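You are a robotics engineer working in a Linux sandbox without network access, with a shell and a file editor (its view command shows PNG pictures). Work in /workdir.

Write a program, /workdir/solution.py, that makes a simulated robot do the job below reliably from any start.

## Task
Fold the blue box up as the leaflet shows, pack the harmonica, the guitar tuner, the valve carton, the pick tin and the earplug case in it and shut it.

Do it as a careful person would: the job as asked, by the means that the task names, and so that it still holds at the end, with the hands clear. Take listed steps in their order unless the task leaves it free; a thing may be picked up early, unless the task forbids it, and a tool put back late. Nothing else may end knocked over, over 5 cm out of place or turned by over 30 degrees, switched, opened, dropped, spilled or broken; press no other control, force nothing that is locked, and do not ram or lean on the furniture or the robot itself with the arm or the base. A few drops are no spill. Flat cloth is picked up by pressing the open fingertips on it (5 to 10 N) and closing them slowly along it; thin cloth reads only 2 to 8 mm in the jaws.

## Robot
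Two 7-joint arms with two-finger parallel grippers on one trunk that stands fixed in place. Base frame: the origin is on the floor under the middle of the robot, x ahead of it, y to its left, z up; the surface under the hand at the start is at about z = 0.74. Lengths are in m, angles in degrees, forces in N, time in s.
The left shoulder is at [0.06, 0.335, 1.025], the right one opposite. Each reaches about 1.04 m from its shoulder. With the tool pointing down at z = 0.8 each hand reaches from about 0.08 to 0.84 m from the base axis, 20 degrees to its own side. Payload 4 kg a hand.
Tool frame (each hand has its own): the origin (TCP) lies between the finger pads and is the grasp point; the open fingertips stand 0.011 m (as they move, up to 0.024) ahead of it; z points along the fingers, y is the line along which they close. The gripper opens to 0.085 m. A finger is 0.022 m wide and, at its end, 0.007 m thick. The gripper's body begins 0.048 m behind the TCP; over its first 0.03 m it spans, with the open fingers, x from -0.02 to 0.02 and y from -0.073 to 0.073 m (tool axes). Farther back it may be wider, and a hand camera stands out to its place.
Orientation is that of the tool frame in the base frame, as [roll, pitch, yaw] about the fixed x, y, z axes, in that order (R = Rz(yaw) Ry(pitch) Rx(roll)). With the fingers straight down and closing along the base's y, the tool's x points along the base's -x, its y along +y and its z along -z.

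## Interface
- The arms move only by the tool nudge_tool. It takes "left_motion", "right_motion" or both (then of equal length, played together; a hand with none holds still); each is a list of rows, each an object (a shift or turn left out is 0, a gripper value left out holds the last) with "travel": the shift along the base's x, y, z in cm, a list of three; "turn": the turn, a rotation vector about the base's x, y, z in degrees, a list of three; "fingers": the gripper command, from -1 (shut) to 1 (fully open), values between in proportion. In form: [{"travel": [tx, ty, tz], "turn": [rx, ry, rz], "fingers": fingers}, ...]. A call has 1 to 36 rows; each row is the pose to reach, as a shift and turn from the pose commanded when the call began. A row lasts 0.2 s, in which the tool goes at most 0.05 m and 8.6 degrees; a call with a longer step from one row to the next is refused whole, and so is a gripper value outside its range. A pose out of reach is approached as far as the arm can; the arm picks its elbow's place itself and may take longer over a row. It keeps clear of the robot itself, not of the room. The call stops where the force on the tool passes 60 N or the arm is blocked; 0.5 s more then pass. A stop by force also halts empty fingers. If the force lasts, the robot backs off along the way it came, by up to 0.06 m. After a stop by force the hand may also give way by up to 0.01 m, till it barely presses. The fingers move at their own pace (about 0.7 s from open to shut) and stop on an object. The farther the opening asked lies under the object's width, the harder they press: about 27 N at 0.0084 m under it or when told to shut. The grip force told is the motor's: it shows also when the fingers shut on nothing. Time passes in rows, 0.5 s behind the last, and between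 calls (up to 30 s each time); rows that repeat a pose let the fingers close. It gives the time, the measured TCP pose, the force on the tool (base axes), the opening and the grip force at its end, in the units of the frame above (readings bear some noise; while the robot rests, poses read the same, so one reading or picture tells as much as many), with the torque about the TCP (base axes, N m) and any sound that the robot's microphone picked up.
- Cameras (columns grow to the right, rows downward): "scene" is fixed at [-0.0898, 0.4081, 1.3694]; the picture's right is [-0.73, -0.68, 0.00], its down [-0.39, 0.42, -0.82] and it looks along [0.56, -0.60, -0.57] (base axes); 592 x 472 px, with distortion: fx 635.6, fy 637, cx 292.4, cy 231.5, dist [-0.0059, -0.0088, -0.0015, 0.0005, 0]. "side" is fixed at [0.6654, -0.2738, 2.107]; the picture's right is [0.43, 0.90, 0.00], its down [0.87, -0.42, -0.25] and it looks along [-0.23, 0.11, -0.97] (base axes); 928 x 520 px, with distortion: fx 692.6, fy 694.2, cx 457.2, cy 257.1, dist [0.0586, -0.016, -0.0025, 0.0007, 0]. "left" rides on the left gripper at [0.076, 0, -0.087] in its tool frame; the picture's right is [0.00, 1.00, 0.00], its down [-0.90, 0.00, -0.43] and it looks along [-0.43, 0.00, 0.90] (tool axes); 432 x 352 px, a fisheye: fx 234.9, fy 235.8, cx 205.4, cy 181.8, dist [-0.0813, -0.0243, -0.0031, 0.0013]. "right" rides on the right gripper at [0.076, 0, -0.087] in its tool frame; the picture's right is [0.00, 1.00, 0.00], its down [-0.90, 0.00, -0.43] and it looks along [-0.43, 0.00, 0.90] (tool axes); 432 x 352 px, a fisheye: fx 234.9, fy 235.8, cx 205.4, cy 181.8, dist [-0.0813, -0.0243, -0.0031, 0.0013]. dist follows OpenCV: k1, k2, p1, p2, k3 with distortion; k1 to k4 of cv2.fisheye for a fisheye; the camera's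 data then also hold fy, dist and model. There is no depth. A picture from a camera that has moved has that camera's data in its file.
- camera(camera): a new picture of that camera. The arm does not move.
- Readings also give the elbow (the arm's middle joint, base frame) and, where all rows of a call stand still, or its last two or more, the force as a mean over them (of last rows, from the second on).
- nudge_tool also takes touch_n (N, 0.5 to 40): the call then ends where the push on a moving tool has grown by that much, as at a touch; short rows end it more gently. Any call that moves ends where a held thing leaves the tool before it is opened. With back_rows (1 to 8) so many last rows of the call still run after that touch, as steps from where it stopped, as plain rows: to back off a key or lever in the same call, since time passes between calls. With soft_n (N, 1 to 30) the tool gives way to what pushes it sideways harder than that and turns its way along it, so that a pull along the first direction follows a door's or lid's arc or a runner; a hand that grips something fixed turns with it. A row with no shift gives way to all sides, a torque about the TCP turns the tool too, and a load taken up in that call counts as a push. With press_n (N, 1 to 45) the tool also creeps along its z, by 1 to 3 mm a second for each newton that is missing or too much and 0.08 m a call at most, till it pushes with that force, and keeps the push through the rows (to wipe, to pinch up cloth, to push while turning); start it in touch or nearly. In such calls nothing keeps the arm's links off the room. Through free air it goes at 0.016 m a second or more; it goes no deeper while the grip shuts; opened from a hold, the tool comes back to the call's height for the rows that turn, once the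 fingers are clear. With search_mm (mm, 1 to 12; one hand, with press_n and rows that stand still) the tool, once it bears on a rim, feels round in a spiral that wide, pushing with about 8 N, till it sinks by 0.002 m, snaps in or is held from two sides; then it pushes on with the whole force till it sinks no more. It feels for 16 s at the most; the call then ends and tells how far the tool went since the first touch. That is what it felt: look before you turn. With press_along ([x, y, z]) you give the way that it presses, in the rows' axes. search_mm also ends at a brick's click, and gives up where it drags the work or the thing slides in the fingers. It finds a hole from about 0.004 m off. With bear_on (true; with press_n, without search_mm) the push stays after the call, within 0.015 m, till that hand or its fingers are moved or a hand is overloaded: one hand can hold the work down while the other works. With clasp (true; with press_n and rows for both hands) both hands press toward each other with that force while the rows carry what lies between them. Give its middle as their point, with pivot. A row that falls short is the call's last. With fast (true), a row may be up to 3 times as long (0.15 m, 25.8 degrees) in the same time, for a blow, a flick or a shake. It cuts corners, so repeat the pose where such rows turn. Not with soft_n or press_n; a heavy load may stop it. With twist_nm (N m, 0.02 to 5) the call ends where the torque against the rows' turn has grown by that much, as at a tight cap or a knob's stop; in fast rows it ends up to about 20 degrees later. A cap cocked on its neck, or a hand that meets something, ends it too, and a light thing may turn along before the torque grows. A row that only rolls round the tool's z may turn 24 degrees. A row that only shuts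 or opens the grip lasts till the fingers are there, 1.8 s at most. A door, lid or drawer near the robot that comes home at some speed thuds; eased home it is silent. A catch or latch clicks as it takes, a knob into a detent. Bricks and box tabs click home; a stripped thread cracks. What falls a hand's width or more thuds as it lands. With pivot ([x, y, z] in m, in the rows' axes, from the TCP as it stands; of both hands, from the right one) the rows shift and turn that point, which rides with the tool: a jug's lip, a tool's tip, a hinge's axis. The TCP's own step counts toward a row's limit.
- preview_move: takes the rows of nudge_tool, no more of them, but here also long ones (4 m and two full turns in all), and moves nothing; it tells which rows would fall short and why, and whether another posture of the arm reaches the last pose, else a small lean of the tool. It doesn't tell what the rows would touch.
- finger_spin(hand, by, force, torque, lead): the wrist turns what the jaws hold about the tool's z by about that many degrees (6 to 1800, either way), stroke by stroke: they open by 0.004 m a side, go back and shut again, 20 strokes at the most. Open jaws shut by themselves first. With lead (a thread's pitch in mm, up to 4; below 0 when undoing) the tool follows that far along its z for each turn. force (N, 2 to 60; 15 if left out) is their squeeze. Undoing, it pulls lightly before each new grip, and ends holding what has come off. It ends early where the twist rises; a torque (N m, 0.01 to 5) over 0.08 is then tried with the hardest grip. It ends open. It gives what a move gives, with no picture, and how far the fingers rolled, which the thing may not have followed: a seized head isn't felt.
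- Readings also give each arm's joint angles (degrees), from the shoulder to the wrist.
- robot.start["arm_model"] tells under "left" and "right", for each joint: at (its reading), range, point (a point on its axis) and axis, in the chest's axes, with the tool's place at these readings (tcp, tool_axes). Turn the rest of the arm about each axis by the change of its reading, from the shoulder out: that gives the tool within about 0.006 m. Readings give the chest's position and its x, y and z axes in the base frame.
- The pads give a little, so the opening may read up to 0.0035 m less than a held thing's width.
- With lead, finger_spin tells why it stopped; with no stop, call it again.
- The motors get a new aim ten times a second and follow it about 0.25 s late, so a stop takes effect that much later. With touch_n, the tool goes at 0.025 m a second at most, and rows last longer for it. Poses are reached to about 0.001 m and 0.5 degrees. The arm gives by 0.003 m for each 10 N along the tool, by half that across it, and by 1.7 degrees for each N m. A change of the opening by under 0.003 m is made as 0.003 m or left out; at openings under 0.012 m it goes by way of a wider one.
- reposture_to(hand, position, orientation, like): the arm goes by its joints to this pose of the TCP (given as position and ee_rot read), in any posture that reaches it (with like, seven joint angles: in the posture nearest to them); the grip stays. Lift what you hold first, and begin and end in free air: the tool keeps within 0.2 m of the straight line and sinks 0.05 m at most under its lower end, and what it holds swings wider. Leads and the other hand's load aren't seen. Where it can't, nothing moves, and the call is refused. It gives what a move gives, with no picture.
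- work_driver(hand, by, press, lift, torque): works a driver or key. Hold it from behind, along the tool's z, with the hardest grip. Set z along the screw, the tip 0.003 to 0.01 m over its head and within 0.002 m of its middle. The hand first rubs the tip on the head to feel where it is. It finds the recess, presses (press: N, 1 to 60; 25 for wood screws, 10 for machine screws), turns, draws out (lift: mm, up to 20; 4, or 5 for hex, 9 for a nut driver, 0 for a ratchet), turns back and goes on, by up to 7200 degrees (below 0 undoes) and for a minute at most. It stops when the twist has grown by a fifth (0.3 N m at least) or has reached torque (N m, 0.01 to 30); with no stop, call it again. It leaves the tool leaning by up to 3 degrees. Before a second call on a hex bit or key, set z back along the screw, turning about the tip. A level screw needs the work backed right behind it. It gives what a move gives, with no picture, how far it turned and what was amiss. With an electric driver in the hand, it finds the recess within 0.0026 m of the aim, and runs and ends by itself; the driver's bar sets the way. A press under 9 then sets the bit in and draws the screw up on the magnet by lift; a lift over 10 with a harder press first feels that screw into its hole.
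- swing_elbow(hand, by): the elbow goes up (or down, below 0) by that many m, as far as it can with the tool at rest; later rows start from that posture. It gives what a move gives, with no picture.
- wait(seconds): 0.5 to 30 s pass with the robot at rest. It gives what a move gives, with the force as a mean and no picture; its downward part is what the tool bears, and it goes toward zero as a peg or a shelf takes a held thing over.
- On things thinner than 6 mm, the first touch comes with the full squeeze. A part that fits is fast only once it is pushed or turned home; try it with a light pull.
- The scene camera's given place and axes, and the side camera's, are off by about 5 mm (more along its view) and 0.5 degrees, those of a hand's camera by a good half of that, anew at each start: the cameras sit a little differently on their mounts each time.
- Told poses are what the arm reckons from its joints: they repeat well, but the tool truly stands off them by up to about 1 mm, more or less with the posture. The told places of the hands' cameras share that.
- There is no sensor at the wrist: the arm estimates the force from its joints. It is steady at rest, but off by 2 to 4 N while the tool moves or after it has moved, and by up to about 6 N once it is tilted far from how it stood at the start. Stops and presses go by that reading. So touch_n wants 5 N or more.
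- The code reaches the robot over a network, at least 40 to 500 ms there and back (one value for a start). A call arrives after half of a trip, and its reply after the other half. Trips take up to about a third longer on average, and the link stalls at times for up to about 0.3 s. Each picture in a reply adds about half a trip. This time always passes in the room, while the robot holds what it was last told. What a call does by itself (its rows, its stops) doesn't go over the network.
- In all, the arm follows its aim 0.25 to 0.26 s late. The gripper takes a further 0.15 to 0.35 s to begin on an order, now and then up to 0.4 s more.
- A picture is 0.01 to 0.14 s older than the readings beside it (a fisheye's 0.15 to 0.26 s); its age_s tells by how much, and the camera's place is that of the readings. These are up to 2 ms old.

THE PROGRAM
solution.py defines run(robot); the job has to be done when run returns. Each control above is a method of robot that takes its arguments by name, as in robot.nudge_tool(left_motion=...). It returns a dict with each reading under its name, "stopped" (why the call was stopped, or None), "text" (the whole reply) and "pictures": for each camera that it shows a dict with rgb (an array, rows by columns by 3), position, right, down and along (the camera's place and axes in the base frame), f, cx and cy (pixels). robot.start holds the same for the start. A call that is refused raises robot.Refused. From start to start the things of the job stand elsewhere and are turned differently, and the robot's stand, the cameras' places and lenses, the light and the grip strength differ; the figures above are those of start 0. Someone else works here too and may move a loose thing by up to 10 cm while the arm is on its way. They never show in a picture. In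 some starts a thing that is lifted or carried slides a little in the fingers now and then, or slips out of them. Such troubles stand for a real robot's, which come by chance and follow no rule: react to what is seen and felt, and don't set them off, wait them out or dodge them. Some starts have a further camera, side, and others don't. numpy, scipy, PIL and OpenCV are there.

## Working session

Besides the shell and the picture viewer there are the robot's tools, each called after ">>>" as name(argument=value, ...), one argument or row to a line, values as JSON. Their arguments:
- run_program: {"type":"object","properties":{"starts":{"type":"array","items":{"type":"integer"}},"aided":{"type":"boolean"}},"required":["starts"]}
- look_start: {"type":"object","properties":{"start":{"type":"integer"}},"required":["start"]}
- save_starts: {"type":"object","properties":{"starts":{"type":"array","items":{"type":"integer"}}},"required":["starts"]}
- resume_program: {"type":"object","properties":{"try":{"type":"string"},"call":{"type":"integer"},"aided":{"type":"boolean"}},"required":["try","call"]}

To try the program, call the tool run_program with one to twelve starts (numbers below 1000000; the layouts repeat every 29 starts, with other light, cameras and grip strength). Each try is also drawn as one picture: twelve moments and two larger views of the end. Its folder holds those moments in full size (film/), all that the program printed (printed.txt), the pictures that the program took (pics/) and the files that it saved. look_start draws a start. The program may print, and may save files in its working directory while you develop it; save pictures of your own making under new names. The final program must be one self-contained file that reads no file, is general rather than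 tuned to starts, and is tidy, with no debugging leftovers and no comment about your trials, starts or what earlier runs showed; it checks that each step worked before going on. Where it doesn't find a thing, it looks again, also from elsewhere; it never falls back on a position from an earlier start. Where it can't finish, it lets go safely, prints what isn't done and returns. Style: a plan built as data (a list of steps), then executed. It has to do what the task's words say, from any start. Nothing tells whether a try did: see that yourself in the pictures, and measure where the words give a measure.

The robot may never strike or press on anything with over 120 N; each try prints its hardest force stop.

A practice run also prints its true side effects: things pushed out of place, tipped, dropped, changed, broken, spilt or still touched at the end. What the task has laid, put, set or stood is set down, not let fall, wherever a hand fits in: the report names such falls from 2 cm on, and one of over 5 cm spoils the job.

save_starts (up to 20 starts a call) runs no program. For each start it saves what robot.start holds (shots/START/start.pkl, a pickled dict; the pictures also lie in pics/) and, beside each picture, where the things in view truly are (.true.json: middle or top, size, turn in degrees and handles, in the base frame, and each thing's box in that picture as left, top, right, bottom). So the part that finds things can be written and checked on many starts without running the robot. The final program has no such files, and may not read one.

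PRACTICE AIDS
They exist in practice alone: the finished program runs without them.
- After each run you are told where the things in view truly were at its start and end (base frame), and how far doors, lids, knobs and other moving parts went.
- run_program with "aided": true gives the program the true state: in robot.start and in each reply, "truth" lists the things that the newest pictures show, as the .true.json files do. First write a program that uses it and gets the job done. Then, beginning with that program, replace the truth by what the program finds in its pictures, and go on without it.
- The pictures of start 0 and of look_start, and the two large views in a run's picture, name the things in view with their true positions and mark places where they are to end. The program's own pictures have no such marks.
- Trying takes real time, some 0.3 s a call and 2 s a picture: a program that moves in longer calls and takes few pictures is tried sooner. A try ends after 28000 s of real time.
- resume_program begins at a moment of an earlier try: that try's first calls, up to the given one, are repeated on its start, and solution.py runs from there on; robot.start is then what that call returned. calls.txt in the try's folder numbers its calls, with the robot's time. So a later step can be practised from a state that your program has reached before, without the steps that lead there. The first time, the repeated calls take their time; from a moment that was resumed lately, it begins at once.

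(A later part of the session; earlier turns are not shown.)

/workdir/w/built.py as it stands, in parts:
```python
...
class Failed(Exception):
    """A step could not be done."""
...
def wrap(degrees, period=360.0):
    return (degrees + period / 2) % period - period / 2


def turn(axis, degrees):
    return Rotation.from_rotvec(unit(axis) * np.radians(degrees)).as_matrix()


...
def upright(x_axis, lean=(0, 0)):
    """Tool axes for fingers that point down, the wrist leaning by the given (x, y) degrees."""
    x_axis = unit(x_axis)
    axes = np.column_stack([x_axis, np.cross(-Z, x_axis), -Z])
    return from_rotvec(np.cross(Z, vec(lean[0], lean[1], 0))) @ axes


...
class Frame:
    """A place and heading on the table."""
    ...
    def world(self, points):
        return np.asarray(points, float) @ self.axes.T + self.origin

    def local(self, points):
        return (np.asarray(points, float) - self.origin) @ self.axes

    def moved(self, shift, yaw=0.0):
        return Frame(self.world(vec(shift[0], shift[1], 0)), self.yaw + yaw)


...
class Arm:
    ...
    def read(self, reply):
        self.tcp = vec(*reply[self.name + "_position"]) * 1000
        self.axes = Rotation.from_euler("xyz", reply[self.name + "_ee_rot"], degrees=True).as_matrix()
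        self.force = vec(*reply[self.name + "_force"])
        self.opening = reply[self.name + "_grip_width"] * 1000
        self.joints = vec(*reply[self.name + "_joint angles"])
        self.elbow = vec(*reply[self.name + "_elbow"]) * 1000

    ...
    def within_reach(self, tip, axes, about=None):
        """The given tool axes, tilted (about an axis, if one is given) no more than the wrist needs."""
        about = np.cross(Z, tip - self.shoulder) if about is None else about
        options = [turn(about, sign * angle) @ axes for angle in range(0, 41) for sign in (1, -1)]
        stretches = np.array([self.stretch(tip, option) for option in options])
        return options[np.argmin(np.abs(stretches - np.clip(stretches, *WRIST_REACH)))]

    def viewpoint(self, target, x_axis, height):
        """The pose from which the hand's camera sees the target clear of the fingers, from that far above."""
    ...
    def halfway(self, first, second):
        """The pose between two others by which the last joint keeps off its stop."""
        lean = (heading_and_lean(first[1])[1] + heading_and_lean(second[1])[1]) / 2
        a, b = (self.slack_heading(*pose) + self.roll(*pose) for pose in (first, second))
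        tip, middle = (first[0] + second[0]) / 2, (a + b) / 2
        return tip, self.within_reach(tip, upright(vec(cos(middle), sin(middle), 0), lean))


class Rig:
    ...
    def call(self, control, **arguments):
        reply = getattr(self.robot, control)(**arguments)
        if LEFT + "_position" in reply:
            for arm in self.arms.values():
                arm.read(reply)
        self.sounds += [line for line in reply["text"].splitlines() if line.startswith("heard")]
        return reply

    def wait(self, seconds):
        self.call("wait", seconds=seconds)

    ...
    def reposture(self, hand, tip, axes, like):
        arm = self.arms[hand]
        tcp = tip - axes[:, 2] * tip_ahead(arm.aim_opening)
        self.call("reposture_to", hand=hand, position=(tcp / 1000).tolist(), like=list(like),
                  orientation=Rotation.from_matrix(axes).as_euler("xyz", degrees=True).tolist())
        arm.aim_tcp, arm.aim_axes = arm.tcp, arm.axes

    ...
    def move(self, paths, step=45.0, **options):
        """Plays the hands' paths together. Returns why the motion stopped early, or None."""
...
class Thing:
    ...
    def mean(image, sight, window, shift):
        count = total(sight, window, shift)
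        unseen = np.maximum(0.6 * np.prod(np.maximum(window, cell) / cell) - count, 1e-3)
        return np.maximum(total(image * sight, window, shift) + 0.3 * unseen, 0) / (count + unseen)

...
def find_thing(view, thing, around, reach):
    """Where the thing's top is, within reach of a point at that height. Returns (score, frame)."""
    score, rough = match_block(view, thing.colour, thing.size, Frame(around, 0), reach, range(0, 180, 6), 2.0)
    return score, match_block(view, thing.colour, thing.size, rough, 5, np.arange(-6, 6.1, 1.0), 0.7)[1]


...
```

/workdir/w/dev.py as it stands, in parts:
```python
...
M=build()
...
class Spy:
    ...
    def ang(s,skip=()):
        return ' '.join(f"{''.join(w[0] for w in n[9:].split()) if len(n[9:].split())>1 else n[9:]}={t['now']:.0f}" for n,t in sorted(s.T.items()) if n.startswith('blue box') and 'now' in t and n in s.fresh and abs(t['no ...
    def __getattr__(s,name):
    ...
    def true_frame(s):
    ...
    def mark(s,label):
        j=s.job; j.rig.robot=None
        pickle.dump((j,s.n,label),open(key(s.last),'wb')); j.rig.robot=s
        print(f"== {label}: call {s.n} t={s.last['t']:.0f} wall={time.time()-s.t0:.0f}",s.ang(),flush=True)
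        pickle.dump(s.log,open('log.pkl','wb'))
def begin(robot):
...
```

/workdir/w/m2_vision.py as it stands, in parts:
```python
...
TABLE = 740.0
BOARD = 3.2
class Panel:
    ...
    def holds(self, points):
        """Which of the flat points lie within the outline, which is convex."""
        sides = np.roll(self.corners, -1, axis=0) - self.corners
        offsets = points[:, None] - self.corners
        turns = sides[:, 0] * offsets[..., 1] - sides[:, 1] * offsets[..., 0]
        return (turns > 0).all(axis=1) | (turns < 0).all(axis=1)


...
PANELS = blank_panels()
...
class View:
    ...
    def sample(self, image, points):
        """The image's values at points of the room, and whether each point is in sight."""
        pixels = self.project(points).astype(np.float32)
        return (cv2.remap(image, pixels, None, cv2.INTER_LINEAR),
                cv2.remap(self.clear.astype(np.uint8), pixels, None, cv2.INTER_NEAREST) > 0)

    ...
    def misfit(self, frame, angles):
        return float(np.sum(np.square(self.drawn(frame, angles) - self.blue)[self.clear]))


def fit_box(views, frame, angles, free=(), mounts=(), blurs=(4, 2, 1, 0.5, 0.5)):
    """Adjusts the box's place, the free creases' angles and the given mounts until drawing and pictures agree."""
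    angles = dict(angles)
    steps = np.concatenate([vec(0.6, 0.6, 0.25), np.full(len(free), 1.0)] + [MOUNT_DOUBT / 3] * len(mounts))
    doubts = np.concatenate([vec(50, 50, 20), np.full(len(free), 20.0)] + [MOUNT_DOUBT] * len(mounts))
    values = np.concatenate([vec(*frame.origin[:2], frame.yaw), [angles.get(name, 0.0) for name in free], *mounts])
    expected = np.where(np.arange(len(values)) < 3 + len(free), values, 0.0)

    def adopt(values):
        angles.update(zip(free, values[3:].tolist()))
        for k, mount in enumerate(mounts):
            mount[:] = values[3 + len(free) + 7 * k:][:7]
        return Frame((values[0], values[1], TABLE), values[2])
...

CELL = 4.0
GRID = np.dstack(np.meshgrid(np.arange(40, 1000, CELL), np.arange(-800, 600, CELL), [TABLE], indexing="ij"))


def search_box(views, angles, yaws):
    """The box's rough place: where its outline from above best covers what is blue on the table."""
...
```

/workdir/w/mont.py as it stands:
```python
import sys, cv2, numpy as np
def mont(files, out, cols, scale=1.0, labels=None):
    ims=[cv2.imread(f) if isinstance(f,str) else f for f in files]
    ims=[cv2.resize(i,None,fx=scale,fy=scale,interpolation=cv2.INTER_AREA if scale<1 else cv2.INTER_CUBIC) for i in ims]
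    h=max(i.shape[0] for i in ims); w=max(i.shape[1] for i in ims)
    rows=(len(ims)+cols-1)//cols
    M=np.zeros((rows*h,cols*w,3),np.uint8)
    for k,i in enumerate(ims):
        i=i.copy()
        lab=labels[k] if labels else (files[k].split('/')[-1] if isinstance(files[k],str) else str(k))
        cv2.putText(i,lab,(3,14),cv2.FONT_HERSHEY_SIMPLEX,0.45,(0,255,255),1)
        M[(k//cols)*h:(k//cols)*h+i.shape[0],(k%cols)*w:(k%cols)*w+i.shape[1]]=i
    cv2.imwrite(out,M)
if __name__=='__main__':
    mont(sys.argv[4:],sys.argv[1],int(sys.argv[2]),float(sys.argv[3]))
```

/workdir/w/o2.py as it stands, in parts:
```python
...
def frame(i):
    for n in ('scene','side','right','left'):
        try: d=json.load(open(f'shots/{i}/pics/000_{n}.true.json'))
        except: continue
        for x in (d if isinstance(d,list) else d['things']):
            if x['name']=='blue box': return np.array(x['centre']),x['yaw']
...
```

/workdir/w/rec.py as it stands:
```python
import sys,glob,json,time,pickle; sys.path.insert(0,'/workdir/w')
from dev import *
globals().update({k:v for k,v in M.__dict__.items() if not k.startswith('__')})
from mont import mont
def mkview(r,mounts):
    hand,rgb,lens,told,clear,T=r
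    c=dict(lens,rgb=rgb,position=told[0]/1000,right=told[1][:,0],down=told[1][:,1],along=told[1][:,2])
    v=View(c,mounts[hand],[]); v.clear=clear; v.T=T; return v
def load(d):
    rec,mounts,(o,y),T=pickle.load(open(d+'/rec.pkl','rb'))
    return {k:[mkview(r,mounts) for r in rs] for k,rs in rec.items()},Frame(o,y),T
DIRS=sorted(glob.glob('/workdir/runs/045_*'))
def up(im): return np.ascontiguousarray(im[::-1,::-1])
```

```bash
cd /workdir/w; python3 - <<'E'
p='m2_vision.py'; s=open(p).read()
s=s.replace('''        return float(np.sum(np.square(self.drawn(frame, angles) - self.blue)[self.clear]))
''','''        return float(np.sum(np.square(self.drawn(frame, angles) - self.blue)[self.clear]))

    def outline_error(self, frame, angles):
        """The share of the pixels along the drawn outline that have the wrong colour."""
        drawn = self.drawn(frame, angles)
        band = self.clear & (cv2.morphologyEx(np.uint8(drawn > 0.5), cv2.MORPH_GRADIENT, np.ones((9, 9))) > 0)
        return float(np.abs(drawn - self.blue)[band].mean()) if band.sum() > 500 else 1.0
''')
s=s.replace("np.full(len(free), 20.0)","np.full(len(free), 5.0)")
s=s.replace('''

CELL = 4.0
''','''

def scan_creases(views, frame, guesses, names):
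    """The angles that suit the pictures best, found by swinging the named creases from each first guess."""
    def misfit(angles):
        return sum(view.misfit(frame, angles) for view in views)
    results = []
    for angles in guesses:
        for name in names * min(len(names), 2):
            angles = min([angles] + [{**angles, name: float(angle)} for angle in range(0, 121, 8)], key=misfit)
        results.append(angles)
    return min(results, key=misfit)


CELL = 4.0
''')
s+='''

def map_table(views, frame):
    """For each cell of the grid, how far it is from being bare table (0 to 1). The flat blank counts as bare."""
    samples = [view.sample(view.wood, GRID) for view in views]
    wood = sum(value * seen for value, seen in samples) / np.maximum(sum(seen for _, seen in samples), 1)
    flat = frame.local(GRID).reshape(-1, 3)[:, :2]
    blank = np.any([panel.holds(flat) for panel in PANELS.values()], axis=0).reshape(wood.shape)
    bare = (wood > 0.4) | (cv2.dilate(np.uint8(blank), np.ones((5, 5))) > 0)
    return cv2.GaussianBlur(np.float32(~bare), (0, 0), 1.0)


def best_place(obstacles, wanted, zones):
    """The place for the box, near the wanted one, that best keeps its zones (x0, x1, y0, y1, weight) on bare table."""
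    points, weights = [], []
    for x0, x1, y0, y1, weight in zones:
        spots = np.dstack(np.meshgrid(np.arange(x0, x1 + 1, 6), np.arange(y0, y1 + 1, 6), [0])).reshape(-1, 3)
        points.append(spots)
        weights.append(np.full(len(spots), weight))
    points, weights = np.vstack(points), np.concatenate(weights)

    def cost(frame):
        cells = np.rint((frame.world(points) - GRID[0, 0])[:, :2] / CELL).astype(int)
        rows, columns = np.clip(cells, 0, np.subtract(obstacles.shape, 1)).T
        return (obstacles[rows, columns] @ weights + np.sum(np.square((frame.origin - wanted.origin) / 50))
                + ((frame.yaw - wanted.yaw) / 4) ** 2)
    shifts = range(-180, 181, 6)
    return min((wanted.moved((x, y), yaw) for yaw in (-8, -4, 0, 4, 8) for x in shifts for y in shifts), key=cost)
'''
open(p,'w').write(s)
E
cat > m4_job.py <<'E'


# ---------------------------------------------------------------------------- points on the folding box

LID = 153.2


def toward(angle):
    """The direction in which the back wall or the lid points when it has risen by that angle."""
    return Y * cos(angle) + Z * sin(angle)


def forward(angle):
    """The same for the front wall."""
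    return Z * sin(angle) - Y * cos(angle)


def on_lid(back, lid, radius, off=0.0):
    """A point off the lid's middle plane, for given angles of the back wall and the lid."""
    return vec(0, 81.6, BOARD / 2) + 53.2 * toward(back) + radius * toward(back + lid) + off * toward(back + lid - 90)


def on_flap(back, lid, flap, radius):
    """A point on the tuck flap's outer face."""
    total = back + lid + flap
    return on_lid(back, lid, LID) + radius * toward(total) + BOARD / 2 * toward(total - 90)


def on_inner_wall(roll, radius):
    """A point on the inner wall's outer face, with the front wall upright and the roll turned in by that angle."""
    return (vec(0, -81.6, 53 + BOARD / 2) + 6.8 * forward(90 + roll / 2) + radius * forward(90 + roll)
            + BOARD / 2 * forward(roll))


def tip_drop(axes):
    """How far the closed fingers' lowest corner lies under the middle of their tip."""
    return FINGER_HALF_WIDTH * abs(axes[2, 0]) + 4.0 * abs(axes[2, 1])


def corner_offset(axes, out):
    """From the closed fingers' lower edge that faces against `out` to the middle of their tip."""
    return out * FINGER_HALF_WIDTH * abs(axes[:, 0] @ out) + Z * tip_drop(axes)


def jaws(outer, inner):
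    """The waypoint that has the two fingertips at these points of the box's middle plane."""
    across = inner - outer
    return (outer + inner) / 2, upright(-X, (0, -np.degrees(np.arctan2(across[2], across[1])))), np.linalg.norm(across)


# ---------------------------------------------------------------------------- moving about the box

SAFE_HEIGHT = 110.0
HOME = {LEFT: (vec(480, 200, 990), upright(-Y), (-15, 28, -45, 82, 20, 76, 60)),
        RIGHT: (vec(480, -230, 990), upright(Y), (-20, 28, -50, 85, 22, 76, 60))}
LOOKOUT = {LEFT: (vec(10, -210, 200), upright(-X, (0, -25))), RIGHT: (vec(10, 70, 220), upright(-X))}
RIGHT_ASIDE = vec(10, 270, 240), upright(-X)


class Bench:
    """The two hands, working in the box frame, and what is known of the box."""

    def __init__(self, robot):
        self.rig = Rig(robot)
        self.arms = self.rig.arms
        self.box = Frame((0, 0, TABLE), 0)
        self.angles = {}
        self.views = []

    def tip(self, hand):
        return self.box.local(self.arms[hand].tip)

    def aim(self, hand):
        return self.box.local(self.arms[hand].aim_tip)

    def axes(self, hand):
        return self.box.axes.T @ self.arms[hand].aim_axes

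    def force(self, hand):
        return self.arms[hand].force @ self.box.axes

    def give(self, hand, force):
        return self.arms[hand].give(self.box.axes @ force) @ self.box.axes

    def angle(self, crease):
        return self.angles.get(crease, 0.0)

    def reachable(self, hand, tip, axes, about=None):
        about = None if about is None else self.box.axes @ about
        return self.box.axes.T @ self.arms[hand].within_reach(self.box.world(tip), self.box.axes @ axes, about)

    def attempt(self, paths, step=45.0, **options):
        """Plays paths given in the box frame. Returns why the motion stopped early, or None."""
        def placed(tip, axes=None, opening=None):
            return (None if tip is None else self.box.world(tip),
                    None if axes is None else self.box.axes @ axes, opening)
        return self.rig.move({hand: [placed(*w) for w in path] for hand, path in paths.items()}, step, **options)

    def go(self, hand, path, step=45.0):
        stopped = self.attempt({hand: path}, step)
        if stopped:
            raise Failed(f"the {hand} hand was stopped: {stopped}")

    def over(self, hand, tip, axes, opening=0.0, height=SAFE_HEIGHT):
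        """A path that rises, crosses above the box and comes down to the given pose."""
        poses = []
        for spot, tool in ((self.aim(hand), self.axes(hand)), (tip, axes)):
            spot = vec(spot[0], spot[1], max(spot[2], height))
            poses.append((spot, self.reachable(hand, spot, tool)))
        middle, tool = self.arms[hand].halfway(*((self.box.world(s), self.box.axes @ t) for s, t in poses))
        return [poses[0], (self.box.local(middle), self.box.axes.T @ tool, opening), poses[1], (tip, axes)]

    def hover(self, hand, tip, axes, opening=0.0, height=SAFE_HEIGHT):
        self.go(hand, self.over(hand, tip, self.reachable(hand, tip, axes), opening, height))

    # -- looking

    def view_of(self, hand, target, x_axis, height, opening=0.0):
        tip, axes = self.arms[hand].viewpoint(self.box.world(target), self.box.axes @ x_axis, height)
        self.hover(hand, self.box.local(tip), self.box.axes.T @ axes, opening)
        return self.rig.view(hand)

    def stand_back(self):
        """Takes both hands off the box, to where their cameras see all of it."""
        for hand in HANDS:
            self.hover(hand, *LOOKOUT[hand], height=160 if self.angle("back wall") > 10 else SAFE_HEIGHT)

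    def inspect(self, expected):
        """Measures the box's place and all its folds anew. The expected creases may stand at any angle."""
        names = list(expected)
        for _ in range(3):
            self.stand_back()
            self.views = [self.rig.view(hand) for hand in HANDS]
            guesses = [{**self.angles, **{name: part * np.mean(expected[name]) + (1 - part) * self.angle(name)
                                          for name in names}} for part in (1.0, 0.5, 0.0)]
            angles = scan_creases(self.views, self.box, guesses if len(names) > 1 else guesses[:1], names)
            box, angles = fit_box(self.views, self.box, angles, list(angles))
            if max(view.outline_error(box, angles) for view in self.views) < 0.25:
                self.box, self.angles = box, angles
                return
            rough = search_box(self.views, angles, self.box.yaw + np.arange(-40, 41, 4))
            self.box = fit_box(self.views, rough, angles, blurs=(8, 6, 4, 2, 1))[0]
        raise Failed("the pictures do not show the box as expected")

    # -- pressing

    def above_floor(self, hand, spot, lean):
        axes = self.reachable(hand, vec(*spot, BOARD), upright(-X, lean))
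        self.go(hand, self.over(hand, vec(*spot, BOARD + 8 + tip_drop(axes)), axes))

    def bear(self, hand, force):
        """Presses the fingertips down on the card under them."""
        idle, tip = self.force(hand)[2], self.aim(hand)
        tip[2] = BOARD + tip_drop(self.axes(hand))
        give = self.give(hand, Z)
        force = min(force, 29.0 / np.linalg.norm(give))
        self.go(hand, [(tip,), (tip - give * force,)], step=6)
        if self.force(hand)[2] - idle < 0.6 * force:
            raise Failed("nothing bears the hand")

    def take_places(self, worker, pose, spot, lean, force=40.0):
        """Brings the worker to its pose and has the other hand hold the card down at the spot."""
        for hand in (RIGHT, LEFT):
            if hand == worker:
                self.go(hand, self.over(hand, *pose))
            else:
                self.above_floor(hand, spot, lean)
        self.bear(OTHER[worker], force)

    def corner_pose(self, hand, point, axes, out):
        """The pose that has the fingers' leading lower edge at the point."""
        tool = self.reachable(hand, point, axes, about=out)
        return point + corner_offset(tool, out), tool

    def push_through(self, hand, points, axes, out, step):
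        self.go(hand, [self.corner_pose(hand, point, axes, out) for point in points], step)

    def press_edge(self, hand, edge, out, force):
        """Slides the fingertip along the table against a panel's cut edge until it pushes hard enough.

        Returns how far the aim then lies from the edge, and the force that the idle arm reads.
        """
        spot = edge + corner_offset(self.axes(hand), out)
        self.go(hand, [(spot + out * 7 + Z * 3,)], step=15)
        idle = self.force(hand)
        down, inward = -self.give(hand, Z * 7), -self.give(hand, out)
        self.go(hand, [(spot + out * 7 + down,), (spot + down,), (spot + down + inward * force - out * 2,)], step=4)
        for _ in range(4):
            missing = force - (self.force(hand) - idle) @ out
            if missing < 2.0:
                break
            self.go(hand, [(self.aim(hand) + (inward - out * 0.2) * missing,)], step=5)
        return self.aim(hand) - down - spot, idle
E
cat > m5_fold.py <<'E'


# ---------------------------------------------------------------------------- folding

# crease: the middle of the crease on the table, the way its panel lies, the panel's length, the pushing tool's heading
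FLAPS = {"near side": (vec(96.6, 0, 0), X, 53.0, X), "far side": (vec(-96.6, 0, 0), -X, 53.0, X),
         "near wing": (vec(92, 226, 0), X, 44.5, -X), "far wing": (vec(-92, 226, 0), -X, 44.5, -X),
         "flap": (vec(0, 288, 0), Y, 44.5, Y)}
FRONT_TOOL = upright(Y, (0, -2))
FRONT_HOLD = (0, 30), (0, 25)


class Folder(Bench):
    def survey(self):
        """Finds the blank, calibrates both hand cameras on it and maps the table around it."""
        for hand, pose in HOME.items():
            self.rig.reposture(hand, *pose)
        glances = []
        for spot in ((500, -250), (420, -120), (600, -300), (400, -330)):
            glances.append(self.view_of(RIGHT, vec(*spot, 0), Y, 400))
            box = fit_box(glances, search_box(glances, {}, range(0, 360, 6)), {})[0]
            if glances[-1].outline_error(box, {}) < 0.25:
                break
        else:
            raise Failed("the blank is not in sight")
        self.box = box
        views = [self.view_of(RIGHT, vec(0, y, 0), heading, height)
                 for y, heading, height in ((0, Y, 260), (70, X, 330), (200, -Y, 330), (70, -X, 330))]
        self.hover(RIGHT, *RIGHT_ASIDE)
        views += [self.view_of(LEFT, vec(0, y, 0), heading, height)
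                  for y, heading, height in ((-60, X, 330), (-80, Y, 240), (-120, -Y, 300), (-60, -X, 330))]
        self.box = fit_box(views, self.box, {}, mounts=list(self.rig.mounts.values()), blurs=(4, 2, 1, 1, 0.5, 0.5))[0]
        self.obstacles = map_table(glances + views, self.box)

    def slide(self, wanted, zones):
        """Takes the box by its near side and slides it to where the hands have room."""
        goal = best_place(self.obstacles, Frame((*wanted, TABLE), 180), zones)
        shift, yaw = self.box.local(goal.origin), wrap(goal.yaw - self.box.yaw)
        if np.linalg.norm(shift) < 8 and abs(yaw) < 2.5:
            return
        grip = vec(96.6, 0, 24)
        axes = self.reachable(RIGHT, grip, upright(-Y), about=X)
        self.go(RIGHT, self.over(RIGHT, grip, axes, opening=44.0))
        self.go(RIGHT, [(None, None, 0.0)] * 4)
        spins = [(turn(Z, yaw * part), shift * part) for part in np.linspace(0, 1, 3 + int(abs(yaw) / 3))[1:]]
        self.go(RIGHT, [(spin @ grip + moved, spin @ axes) for spin, moved in spins], step=10)
        self.box = goal
        self.go(RIGHT, [(None, None, 24.0)] * 3)

    def set_crease(self, hand, crease, axes):
        """Lifts a flat panel a little by friction on its cut edge, so that the finger can then get under that edge."""
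        hinge, out, length, _ = FLAPS[crease]
        for _ in range(4):
            strain, idle = self.press_edge(hand, hinge + out * length, out, 15.0)
            self.push_through(hand, [hinge + length * (out * cos(a) + Z * sin(a)) + strain for a in (8, 16, 24, 32)], axes, out, 9)
            lifted = (self.force(hand) - idle) @ out > 4.0
            self.go(hand, [(self.tip(hand) + out * 18,)])
            if lifted:
                break
        return self.press_edge(hand, hinge + out * length, out, 8.0)[0]

    def fold_panel(self, crease, hand, hold, angle, seconds):
        """Folds a panel up from the table to the angle and keeps it there, for the crease to take it."""
        hinge, out, length, heading = FLAPS[crease]
        axes, start = upright(heading, out[:2] * 2), self.angle(crease)
        self.take_places(hand, self.corner_pose(hand, hinge + out * (length + 7) + Z * 8, axes, out), *hold)
        strain = self.set_crease(hand, crease, axes) if start < 18 else -3 * out
        lift = [hinge + length * (out * cos(a) + Z * (sin(a) - sin(10))) + strain * np.interp(a, (25, 60), (1, 0.4))
                for a in (15, 22, 30, 40, 50, 60) if a > min(start - 12, 55)]
        over = [hinge + Z * BOARD / 2 + (length - 12) * (out * cos(a) + Z * sin(a))
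                + (BOARD / 2 - 3.5) * (out * sin(a) - Z * cos(a)) for a in np.linspace(90, angle, 6)]
        self.push_through(hand, lift, axes, out, 7)
        self.push_through(hand, over, axes, out, 10)
        self.rig.wait(seconds)
        self.push_through(hand, over[-2::-2] + [hinge + out * 20 + Z * (length + 10)], axes, out, 20)

    def fold_ear(self, sx, sy, hand, hold):
        """Swings an ear of a standing side wall inward."""
        hinge, angle = vec(96.6 * sx, 78.2 * sy, 22), 152
        axes = self.reachable(hand, hinge, upright(-X))

        def spot(a, clear=0.0):
            along, normal = vec(-sx * sin(a), sy * cos(a), 0), vec(sx * cos(a), sy * sin(a), 0)
            half = FINGER_HALF_WIDTH * abs(axes[:, 0] @ normal) + FINGER_THICKNESS * abs(axes[:, 1] @ normal)
            return hinge + along * 38 + normal * (BOARD / 2 + half + clear)
        self.take_places(hand, (spot(0, 22), axes), *hold)
        self.go(hand, [(spot(a),) for a in np.linspace(0, angle, 11)], step=14)
        self.rig.wait(8)
        self.go(hand, [(spot(a),) for a in np.linspace(angle, 65, 5)[1:]] + [(spot(65) + Z * 55,)], step=25)

    def right_side(self, sx):
        """Pushes a side wall upright again, which folding its ears has bent outward."""
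        def pose(x):
            return self.corner_pose(LEFT, vec(x * sx, -20, 32), upright(-X), X * sx)
        self.take_places(LEFT, pose(118), *FRONT_HOLD)
        self.go(LEFT, [pose(104)])
        self.go(LEFT, [pose(94)] * 6 + [pose(108)], step=6)

    def push_front(self, points, step):
        self.push_through(LEFT, [vec(0, y, z) for y, z in points], FRONT_TOOL, -Y, step)

    def crease_roll(self):
        """Folds the inner wall back over the flat front wall, so that it stays standing."""
        hinge, length = vec(0, -138.5, 0), 54.0
        self.take_places(LEFT, self.corner_pose(LEFT, hinge - Y * (length + 7) + Z * 8, FRONT_TOOL, -Y), *FRONT_HOLD)
        if self.angle("inner wall") + self.angle("wall top") < 18:
            strain, _ = self.press_edge(LEFT, hinge - Y * length, -Y, 14.0)
            self.push_through(LEFT, [hinge + length * forward(a) + strain for a in range(4, 53, 4)], FRONT_TOOL, -Y, 4.5)
            self.go(LEFT, [(self.tip(LEFT) - Y * 32,)], step=25)
        self.push_front([(-197.5, 2)], 25)
        self.push_front([(-185, 3), (-177, 15), (-169, 22), (-162, 25)], 8)
        self.push_front([(-153, 20), (-146, 12)], 6)
        for point in ((-137, 12), (-131, 22), (-126, 25), (-122, 19), (-120, 6)):
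            self.push_front([point], 5)
        self.rig.wait(8)
        self.push_front([(-128, 18), (-138, 22), (-152, 20)], 12)

    def raise_front(self):
        """Folds the front wall up by its rolled edge."""
        hinge, length = vec(0, -81.6, 0), 58.5
        self.take_places(LEFT, self.corner_pose(LEFT, hinge - Y * (length + 14) + Z * 8, FRONT_TOOL, -Y), *FRONT_HOLD)
        strain, _ = self.press_edge(LEFT, hinge - Y * length, -Y, 11.0)
        for part in ((5, 12, 20), (30, 45), (60, 78)):
            arc = [hinge + np.interp(a, (0, 50), (length, 53)) * forward(a) - Z * np.interp(a, (55, 80), (0, 10))
                   + strain * np.interp(a, (20, 60, 80), (1, 0.3, 0)) for a in part]
            self.push_through(LEFT, arc, FRONT_TOOL, -Y, 6)
        self.rig.wait(6)
        self.push_front([(-140, 30)], 15)

    def roll_front(self):
        """Pinches the inner wall down over the ears, then presses the roll until its tabs click into the floor."""
        hinge, wide = vec(0, -81.6, BOARD / 2), FULL_OPENING * toward(45)
        start = hinge + 50 * forward(np.clip(self.angle("front wall") - 18, 8, 35))
        back = start + 35 * forward(45)
        self.take_places(LEFT, jaws(back, back + wide), *FRONT_HOLD)
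        self.go(LEFT, [jaws(start, start + wide)], step=15)
        self.go(LEFT, [jaws(outer, outer + wide) for outer in (hinge + 38 * forward(a) for a in (45, 60, 75, 88))], step=10)
        for height, roll in ((40, 85), (40, 100), (38, 120), (34, 145), (28, 165)):
            self.go(LEFT, [jaws(vec(0, -82.5, height), on_inner_wall(roll, 32))], step=8)
        self.go(LEFT, [(vec(0, -78, 24), upright(-X), 0.0)] * 4, step=8)
        self.rig.wait(6)
        self.go(RIGHT, [(self.tip(RIGHT) + Z * 90,), (vec(68, 0, 95), upright(Y, (0, 32))), (vec(68, -85, 72),)])
        self.rig.sounds.clear()
        for _ in range(7):
            stopped = self.attempt({RIGHT: [(self.aim(RIGHT) - Z * 4,)], LEFT: [(self.aim(LEFT) - Z * 2,)]}, step=3)
            if stopped or any("click" in sound for sound in self.rig.sounds):
                break
        self.rig.wait(2)
        self.go(RIGHT, [(self.tip(RIGHT) + Z * 20,), (vec(60, 40, 120),)])
        self.go(LEFT, [(self.tip(LEFT), None, 40.0)] * 4)

    def raise_back(self):
        """Takes the lid by its flap and swings it up, so that the back wall's crease is set."""
        def pose(back, flap, radius=20):
            return on_lid(back, 0, LID) + radius * toward(back + flap), upright(-X, (0, 90 - back - flap))
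        start = self.angle("back wall")
        crease = on_lid(start, self.angle("lid"), LID) + Z * 18.4
        self.hover(RIGHT, crease + vec(0, 18, 80), upright(-X), opening=62.0)
        self.above_floor(LEFT, (-20, 35), (0, -42))
        self.bear(LEFT, 20)
        self.rig.call("swing_elbow", hand=RIGHT, by=0.2)
        self.go(RIGHT, [(crease + Y * 18,)])
        self.go(RIGHT, [(crease + Y * (w / 2 - w / 7), None, w) for w in (50, 40, 30, 20, 10, 0, 0, 0)])
        for part in ((10, 20, 30, 45), (55, 65, 75), (82, 88)):
            self.go(RIGHT, [pose(a, np.interp(a, (0, 45, 90), (90, 58, 42))) for a in part if a > min(start, 44)], step=15)
        self.rig.wait(15)
        self.go(RIGHT, [pose(a, 46) for a in (75, 60, 45)], step=20)
        self.go(RIGHT, [(None, None, 30.0)])
        self.go(RIGHT, [pose(45, 46, 70)])

    def shut(self):
        """The right hand tips the lid over; the left bends the flap in, tucks it behind the front wall and presses."""
        def behind_lid(back, lid, clear=0.0):
            lean = np.interp(back + lid, (40, 75), (20, 0))
            if back + lid < 90:
                spot = on_lid(back, lid, LID) + Y * BOARD / 2 - toward(90 - lean) * 22
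            else:
                spot = on_lid(back, lid, LID - 22, BOARD / 2)
            return spot + toward(-lean) * (FINGER_HALF_WIDTH + clear), upright(Y, (0, lean))

        def before_flap(lid, flap, clear=0.0):
            return on_flap(89, lid, flap, 32) + toward(lid + flap - 1) * clear + vec(0, -4, 3), upright(-X, (0, -35))
        start = self.angle("back wall"), self.angle("lid")
        self.go(LEFT, self.over(LEFT, vec(0, -108, 42), upright(-X, (0, -52))) + [(vec(0, -87.5, 42),)])
        behind = behind_lid(*start, 18)
        self.go(RIGHT, self.over(RIGHT, *behind, height=behind[0][2] + 70))
        for part in (((50, 12), (60, 12), (77, 12)), ((90, 12), (90, 20)), ((90, 30), (90, 45), (90, 58))):
            self.go(RIGHT, [behind_lid(*angles) for angles in part], step=15)
        self.go(LEFT, [(vec(0, -140, 55),), (vec(0, -140, 150),), before_flap(58, 46, 20)])
        self.go(LEFT, [before_flap(58, 46), before_flap(60, 62)], step=6)
        self.go(RIGHT, [(self.aim(RIGHT) + vec(0, 8, 14),), (vec(0, 115, 130),), (vec(0, 115, 42),)])
        self.go(RIGHT, [(vec(0, 94.2, 42),)], step=6)
        for angles in ((61, 75), (62, 90), (64, 104), (71, 104), (77, 102)):
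            self.go(LEFT, [before_flap(*angles)], step=5)
        self.go(LEFT, [(self.aim(LEFT) + vec(0, -22, 2),)], step=4)
        self.go(LEFT, [(vec(0, -95, 115),), (vec(0, -55, 115),), (vec(0, -55, 95),)])
        self.go(LEFT, [(vec(0, -57, 60),), (vec(0, -57, 58),)], step=5)
        self.rig.wait(20)
        self.go(LEFT, [(vec(0, -57, 90),)], step=8)
        self.go(RIGHT, [(vec(0, 120, 42),)], step=8)
E
cat > m6_pack.py <<'E'


# ---------------------------------------------------------------------------- packing

# thing: its place on the box's floor and the tool's heading there
PLACES = {"guitar tuner": ((-24, -18), Y), "valve carton": ((23, -18), Y), "pick tin": ((62, -3), -X),
          "earplug case": ((-65, -3), -X), "harmonica": ((0, 49), -X)}
SEARCH_SPOTS = ((480, 70), (480, 270), (650, 150), (330, 170), (500, -60))
GRIP_HEIGHT = 4.0
CARRY_HEIGHT = 74.0


class Job(Folder):
    def __init__(self, robot):
        super().__init__(robot)
        self.obstacles = None
        self.packed = []

    def grip_heading(self, top):
        """The one of a thing's two headings, in the box frame, that suits the left wrist better."""
        headings = top.axes[:, 0], -top.axes[:, 0]
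        return min(headings, key=lambda heading: abs(self.arms[LEFT].roll(top.origin, upright(heading)))) @ self.box.axes

    def search(self, thing):
        """Looks over the table until the thing is seen, and then at it from close by."""
        for spot in SEARCH_SPOTS:
            target = vec(*spot, TABLE + thing.size[2])
            view = self.view_of(LEFT, self.box.local(target), -Y @ self.box.axes, 380)
            score, top = find_thing(view, thing, target, 300)
            for _ in range(3):
                if score < 0.3:
                    break
                aimed = top
                view = self.view_of(LEFT, self.box.local(top.origin), self.grip_heading(top), 230, FULL_OPENING)
                score, top = find_thing(view, thing, top.origin, 120)
                if score > 0.45 and np.linalg.norm(top.origin - aimed.origin) < 20:
                    return top
        raise Failed("it is not in sight")

    def take(self, thing):
        """Finds the thing, grips it and lifts it."""
        width, height = thing.size[1:]
        top = self.search(thing)
        for _ in range(4):
            heading, middle = self.grip_heading(top), self.box.local(top.origin)
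            axes = self.reachable(LEFT, middle, upright(heading))
            self.go(LEFT, self.over(LEFT, middle + Z * 45, axes, FULL_OPENING))
            score, seen = find_thing(self.rig.view(LEFT), thing, top.origin, 120)
            if score > 0.25 and np.linalg.norm(seen.origin - top.origin) < 6:
                break
            top = self.search(thing)
        else:
            raise Failed("it does not stay in one place")
        grip = middle - Z * (height - GRIP_HEIGHT)
        self.go(LEFT, [(middle + Z * 25, None, width + 14)] * 2 + [(middle + Z * 12,)], step=20)
        if self.attempt({LEFT: [(grip,)]}, step=5, touch_n=8):
            raise Failed("the fingers met something on the way down")
        self.go(LEFT, [(None, None, width - 9)] * 4)
        self.check_grip(thing)
        self.go(LEFT, [(grip + Z * 12,)], step=4)

    def check_grip(self, thing):
        if not -5 < self.arms[LEFT].opening - thing.size[1] < 3:
            raise Failed("it is not in the fingers")

    def pack(self, name):
        thing, (spot, heading) = THINGS[name], PLACES[name]
        self.hover(RIGHT, *RIGHT_ASIDE, height=160)
        self.take(thing)
        self.go(LEFT, self.over(LEFT, vec(*spot, CARRY_HEIGHT), upright(heading), None, CARRY_HEIGHT), step=20)
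        self.check_grip(thing)
        self.rig.view(LEFT)
        self.go(LEFT, [(vec(*spot, BOARD + GRIP_HEIGHT + 14),)], step=12)
        self.attempt({LEFT: [(vec(*spot, BOARD + GRIP_HEIGHT - 2),)]}, step=4, touch_n=6)
        self.go(LEFT, [(None, None, thing.size[1] + 7)] * 3)
        self.go(LEFT, [(vec(*spot, CARRY_HEIGHT),)], step=15)

    def lies_in_place(self, name):
        thing, (spot, _) = THINGS[name], PLACES[name]
        place = self.box.world(vec(*spot, BOARD + thing.size[2]))
        return any(find_thing(view, thing, place, 12)[0] > 0.3 for view in self.views[::-1])
E
cat > m7_plan.py <<'E'


# ---------------------------------------------------------------------------- the plan

class Step:
    """An action of the job, the angles at which it must leave its creases, and the thing that it must leave packed."""

    def __init__(self, what, action, *arguments, creases=None, packs=None):
        self.what, self.action, self.arguments, self.creases, self.packs = what, action, arguments, creases or {}, packs

    def faults(self, job):
        faults = [f"the {name} stands at {job.angle(name):.0f} degrees" for name, (least, most) in self.creases.items()
                  if not least <= job.angle(name) <= most]
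        if self.packs and not job.lies_in_place(self.packs):
            faults.append("it is not seen in its place")
        return faults


# Zones of the box frame that have to lie on bare table: x from, x to, y from, y to, weight.
ROOM_FOR_WALLS = ((-195, 85, -145, 145, 1), (-222, -198, -145, 145, 0.15), (-145, 75, 150, 340, 1),
                  (-100, 85, -200, -150, 1), (-36, 36, -236, -206, 1))
ROOM_FOR_LID = ((-170, 90, -90, 145, 1), (-215, 90, 150, 300, 1), (-60, 60, 305, 420, 0.5), (-30, 30, 425, 470, 0.3),
                (-130, 90, -146, -96, 0.5))
# Where the idle hand holds the card down, and how it leans.
NEAR_HOLD, FAR_HOLD = ((-25, 35), (-8, 25)), ((25, -35), (8, -25))
LID_LEAN = (0, -28)
UPRIGHT = (72, 105)

PLAN = [
    Step("find the blank", Job.survey),
    Step("fold up the near side", Job.fold_panel, "near side", LEFT, NEAR_HOLD, 153, 25, creases={"near side": UPRIGHT}),
    Step("make room for the walls", Job.slide, (440, -180), ROOM_FOR_WALLS),
    Step("fold up the far side", Job.fold_panel, "far side", RIGHT, FAR_HOLD, 153, 25, creases={"far side": UPRIGHT}),
    Step("turn in the far back ear", Job.fold_ear, -1, 1, RIGHT, FAR_HOLD, creases={"far back ear": UPRIGHT}),
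    Step("turn in the near back ear", Job.fold_ear, 1, 1, RIGHT, FAR_HOLD, creases={"near back ear": UPRIGHT}),
    Step("turn in the far front ear", Job.fold_ear, -1, -1, LEFT, FRONT_HOLD, creases={"far front ear": UPRIGHT}),
    Step("turn in the near front ear", Job.fold_ear, 1, -1, LEFT, FRONT_HOLD, creases={"near front ear": UPRIGHT}),
    Step("stand the near side upright", Job.right_side, 1, creases={"near side": (80, 98)}),
    Step("stand the far side upright", Job.right_side, -1, creases={"far side": (80, 98)}),
    Step("crease the inner wall", Job.crease_roll, creases={"inner wall": (60, 120)}),
    Step("fold up the front wall", Job.raise_front, creases={"front wall": (24, 60)}),
    Step("roll the inner wall in and lock it", Job.roll_front,
         creases={"front wall": (82, 98), "wall top": (60, 120), "inner wall": (60, 120)}),
    Step("make room for the lid", Job.slide, (440, -80), ROOM_FOR_LID),
    Step("fold up the near wing", Job.fold_panel, "near wing", RIGHT, ((-25, 195), LID_LEAN), 164, 25,
         creases={"near wing": (84, 110)}),
    Step("fold up the far wing", Job.fold_panel, "far wing", RIGHT, ((25, 195), LID_LEAN), 164, 25,
         creases={"far wing": (84, 110)}),
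    Step("fold up the flap", Job.fold_panel, "flap", RIGHT, ((0, 205), LID_LEAN), 98, 0.5, creases={"flap": (32, 72)}),
    Step("fold up the back wall", Job.raise_back, creases={"back wall": (22, 56), "lid": (-15, 20)}),
    *[Step(f"pack the {name}", Job.pack, name, packs=name) for name in PLACES],
    Step("shut the lid", Job.shut, creases={"back wall": (80, 98), "lid": (84, 100), "flap": (70, 105)}),
]
TRIES = 3


def carry_out(job, step):
    """Does a step and looks whether it worked, a few times if need be. Returns what is still wrong."""
    for _ in range(TRIES):
        try:
            step.action(job, *step.arguments)
            faults = []
        except Failed as failure:
            faults = [str(failure)]
        job.inspect(step.creases)
        faults = step.faults(job) if step.creases or step.packs else faults
        if not faults:
            break
        print(f"{step.what}: {'; '.join(faults)}")
    return faults


def run(robot):
    job = Job(robot)
    for number, step in enumerate(PLAN):
        if carry_out(job, step):
            print("Not done:", ", ".join(step.what for step in PLAN[number:]))
            return
    print("The box is folded, packed and shut.")
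E
python3 - <<'E'
import sys; sys.path.insert(0,'/workdir/w')
from rec import *
import time
ims=[]
for d in DIRS:
    V,box,T=load(d); ob=map_table(V['first']+V['calib'],box); t=time.time()
    f1=best_place(ob,Frame((440,-180,TABLE),180),ROOM_FOR_WALLS); f2=best_place(ob,Frame((440,-80,TABLE),180),ROOM_FOR_LID)
    print(d[-2:],box.origin[:2],round(box.yaw%360),f1.origin[:2],f1.yaw,f2.origin[:2],f2.yaw,round(time.time()-t,1),[round(v.outline_error(box,{}),2) for v in V['first']+V['calib'][:4]],round(V['calib'][2].outline_error(box.moved((8,8)),{}),2))
    im=cv2.cvtColor((255-ob*200).astype('u1'),cv2.COLOR_GRAY2BGR)
    for f,col,names in ((box,(200,200,200),PANELS),(f1,(0,0,255),PANELS),(f2,(0,160,0),('floor','lid','flap','far wing'))):
        for n in names:
            P=f.world(np.c_[PANELS[n].corners,np.zeros(len(PANELS[n].corners))]); cv2.polylines(im,[np.rint((P-GRID[0,0])[:,1::-1]/CELL).astype('i4')],True,col)
    ims.append(up(im))
mont(ims,'/workdir/w/a.png',4,1.1)
E
```

```text
32 [ 609.6 -155.5] 175 [ 446. -216.] 180.0 [ 440. -128.] 180.0 7.5 [0.07, 0.06, 0.06, 0.06, 0.06] 0.38
38 [ 422.8 -177.2] 154 [ 380. -144.] 180.0 [362. -80.] 176.0 7.5 [0.07, 0.07, 0.09, 0.07, 0.06] 0.34
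43 [ 398.4 -215. ] 205 [ 350. -204.] 184.0 [ 368. -128.] 180.0 7.5 [0.06, 0.05, 0.05, 0.05, 0.05] 0.36
45 [ 453.1 -140.5] 174 [ 392. -180.] 180.0 [398. -98.] 180.0 7.4 [0.06, 0.05, 0.05, 0.06, 0.05] 0.37
47 [ 597.5 -159.4] 186 [ 458. -192.] 180.0 [ 440. -128.] 180.0 7.1 [0.08, 0.07, 0.08, 0.08, 0.08] 0.36
48 [ 561.4 -228. ] 177 [ 488. -198.] 180.0 [ 488. -146.] 180.0 7.4 [0.05, 0.05, 0.05, 0.05, 0.05] 0.36
49 [ 378.4 -122.5] 184 [ 356. -114.] 180.0 [356. -68.] 176.0 7.2 [0.05, 0.05, 0.05, 0.05, 0.05] 0.37
53 [ 558.9 -347.3] 165 [ 530. -294.] 176.0 [ 554. -212.] 176.0 7.4 [0.07, 0.05, 0.06, 0.06, 0.05] 0.36
```

View /workdir/w/a.png

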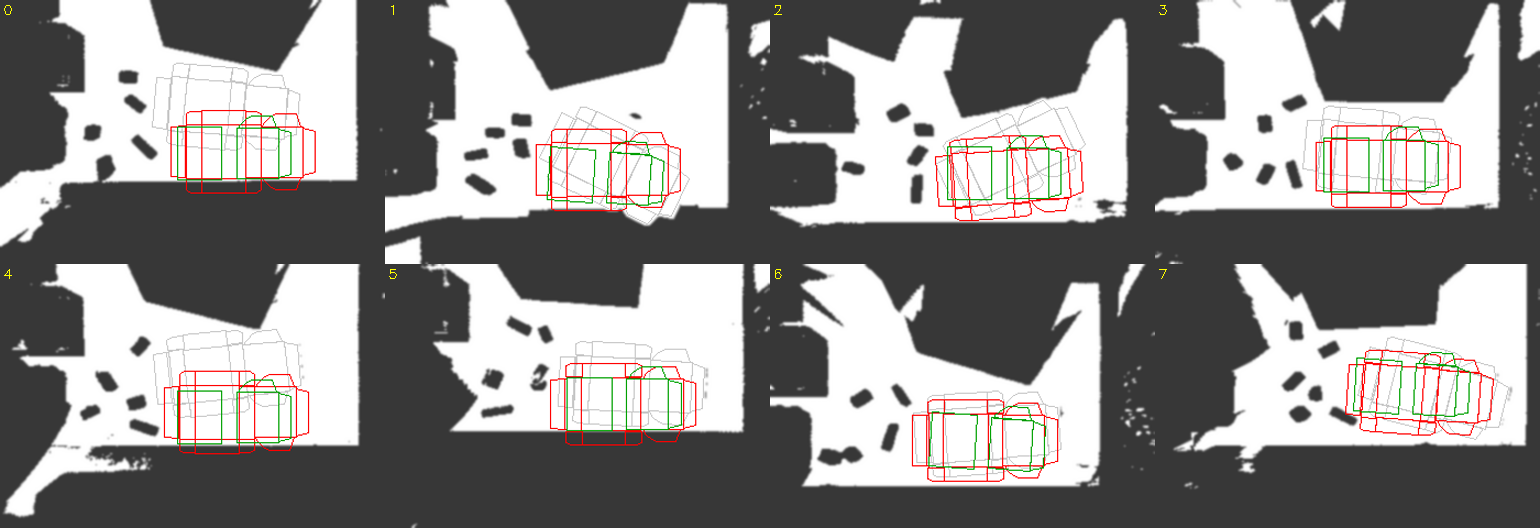

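```bash
cd /workdir/w; python3 - <<'E'
p='m7_plan.py'; s=open(p).read()
s=s.replace("((-195, 85, -145, 145, 1)","((-195, 105, -145, 145, 1)").replace("((-170, 90, -90, 145, 1), (-215, 90, 150, 300, 1)","((-170, 112, -90, 145, 1), (-215, 100, 150, 300, 1)")
open(p,'w').write(s)
p='m2_vision.py'; s=open(p).read()
s=s.replace("np.uint8(blank), np.ones((5, 5))","np.uint8(blank), np.ones((7, 7))").replace("shifts = range(-180, 181, 6)","shifts = range(-176, 177, 8)")
open(p,'w').write(s)
E
cat > full.py <<'E'
"""runs the plan with logging against the truth; resumable after any step"""
import sys,os,builtins,traceback; sys.path.insert(0,'/workdir/w')
from dev import *
import dev
SHORT={'near side':'ns','far side':'fs','near back ear':'nbe','far back ear':'fbe','near front ear':'nfe','far front ear':'ffe','front wall':'fw','wall top':'wt','inner wall':'iw','near wing':'nw','far wing':'fwg','flap':'flap','back wall':'bw','lid':'lid'}
def tname(n):
    n=n.replace('near','right').replace('far','left').replace('wing','lid wing')
    return 'blue box '+{'flap':'tuck flap'}.get(n,n)
def run(robot,stop=None,hook=None):
    out=open('log.txt','w'); real=builtins.print
    def log(*a,**k): k.pop('flush',0); real(*a,file=out,flush=True,**k)
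    dev.print=log; M.print=log
    s,j,label=begin(robot); s.verbose=True; s.skip=()
    first=0 if label is None else label+1
    inspect=M.Job.inspect
    def logged(self,expected):
        try: inspect(self,expected)
        finally:
            txt=''
            if 'blue box' in s.T:
                t=s.true_frame(); e=t.local(self.box.origin); txt=f"err({e[0]:.1f},{e[1]:.1f},{M.wrap(self.box.yaw-t.yaw):.1f})"
            def tr(n):
                c=[v for k,v in s.T.items() if k==tname(n) or n=='flap' and 'flap' in k]
                return f"/{c[0]['now']:.0f}" if c else ''
            log(f"## box({self.box.origin[0]:.0f},{self.box.origin[1]:.0f},{self.box.yaw%360:.0f}) {txt} out",*[f"{v.outline_error(self.box,self.angles):.2f}" for v in self.views],*[f"{SHORT[n]}{a:.0f}{tr(n)}" for n,a in self.angles.items()])
    M.Job.inspect=logged
    if hook: hook(s,j,log)
    try:
        for k,step in list(enumerate(M.PLAN))[first:]:
            log(f"-- {k} {step.what}")
            act=step.action
            def action(job,*a,act=act):
                try: act(job,*a)
                except M.Failed as e: log('!! Failed:',e); raise
            step.action=action
            f=M.carry_out(j,step)
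            v,j.views=j.views,[]; s.mark(k); j.views=v
            if f: real('NOT DONE',k,step.what,f); return
            if stop is not None and k>=stop: break
        real('done t=%.0f wall=%.0f'%(s.last['t'],time.time()-s.t0))
    except Exception as e:
        log(traceback.format_exc()); real('EXC',k,step.what,repr(e)[:200])
E
cat > ../solution.py <<'E'
import sys; sys.path.insert(0,'/workdir/w')
import full
def run(robot): full.run(robot)
E
python3 - <<'E'
import json,glob
n=set()
for f in glob.glob('/workdir/shots/[0-9]/pics/*.true.json'):
    d=json.load(open(f)); n|={x['name'] for x in (d if isinstance(d,list) else d['things']) if x['name'].startswith('blue')}
print(n)
E
```

```text
{'blue box lid', 'blue box right front ear', 'blue box wall top', 'blue box back wall', 'blue box right side', 'blue box left front ear', 'blue box front wall', 'blue box left lid wing', 'blue box', 'blue box right back ear', 'blue box inside', 'blue box inner wall', 'blue box left side', 'blue box left back ear'}
```

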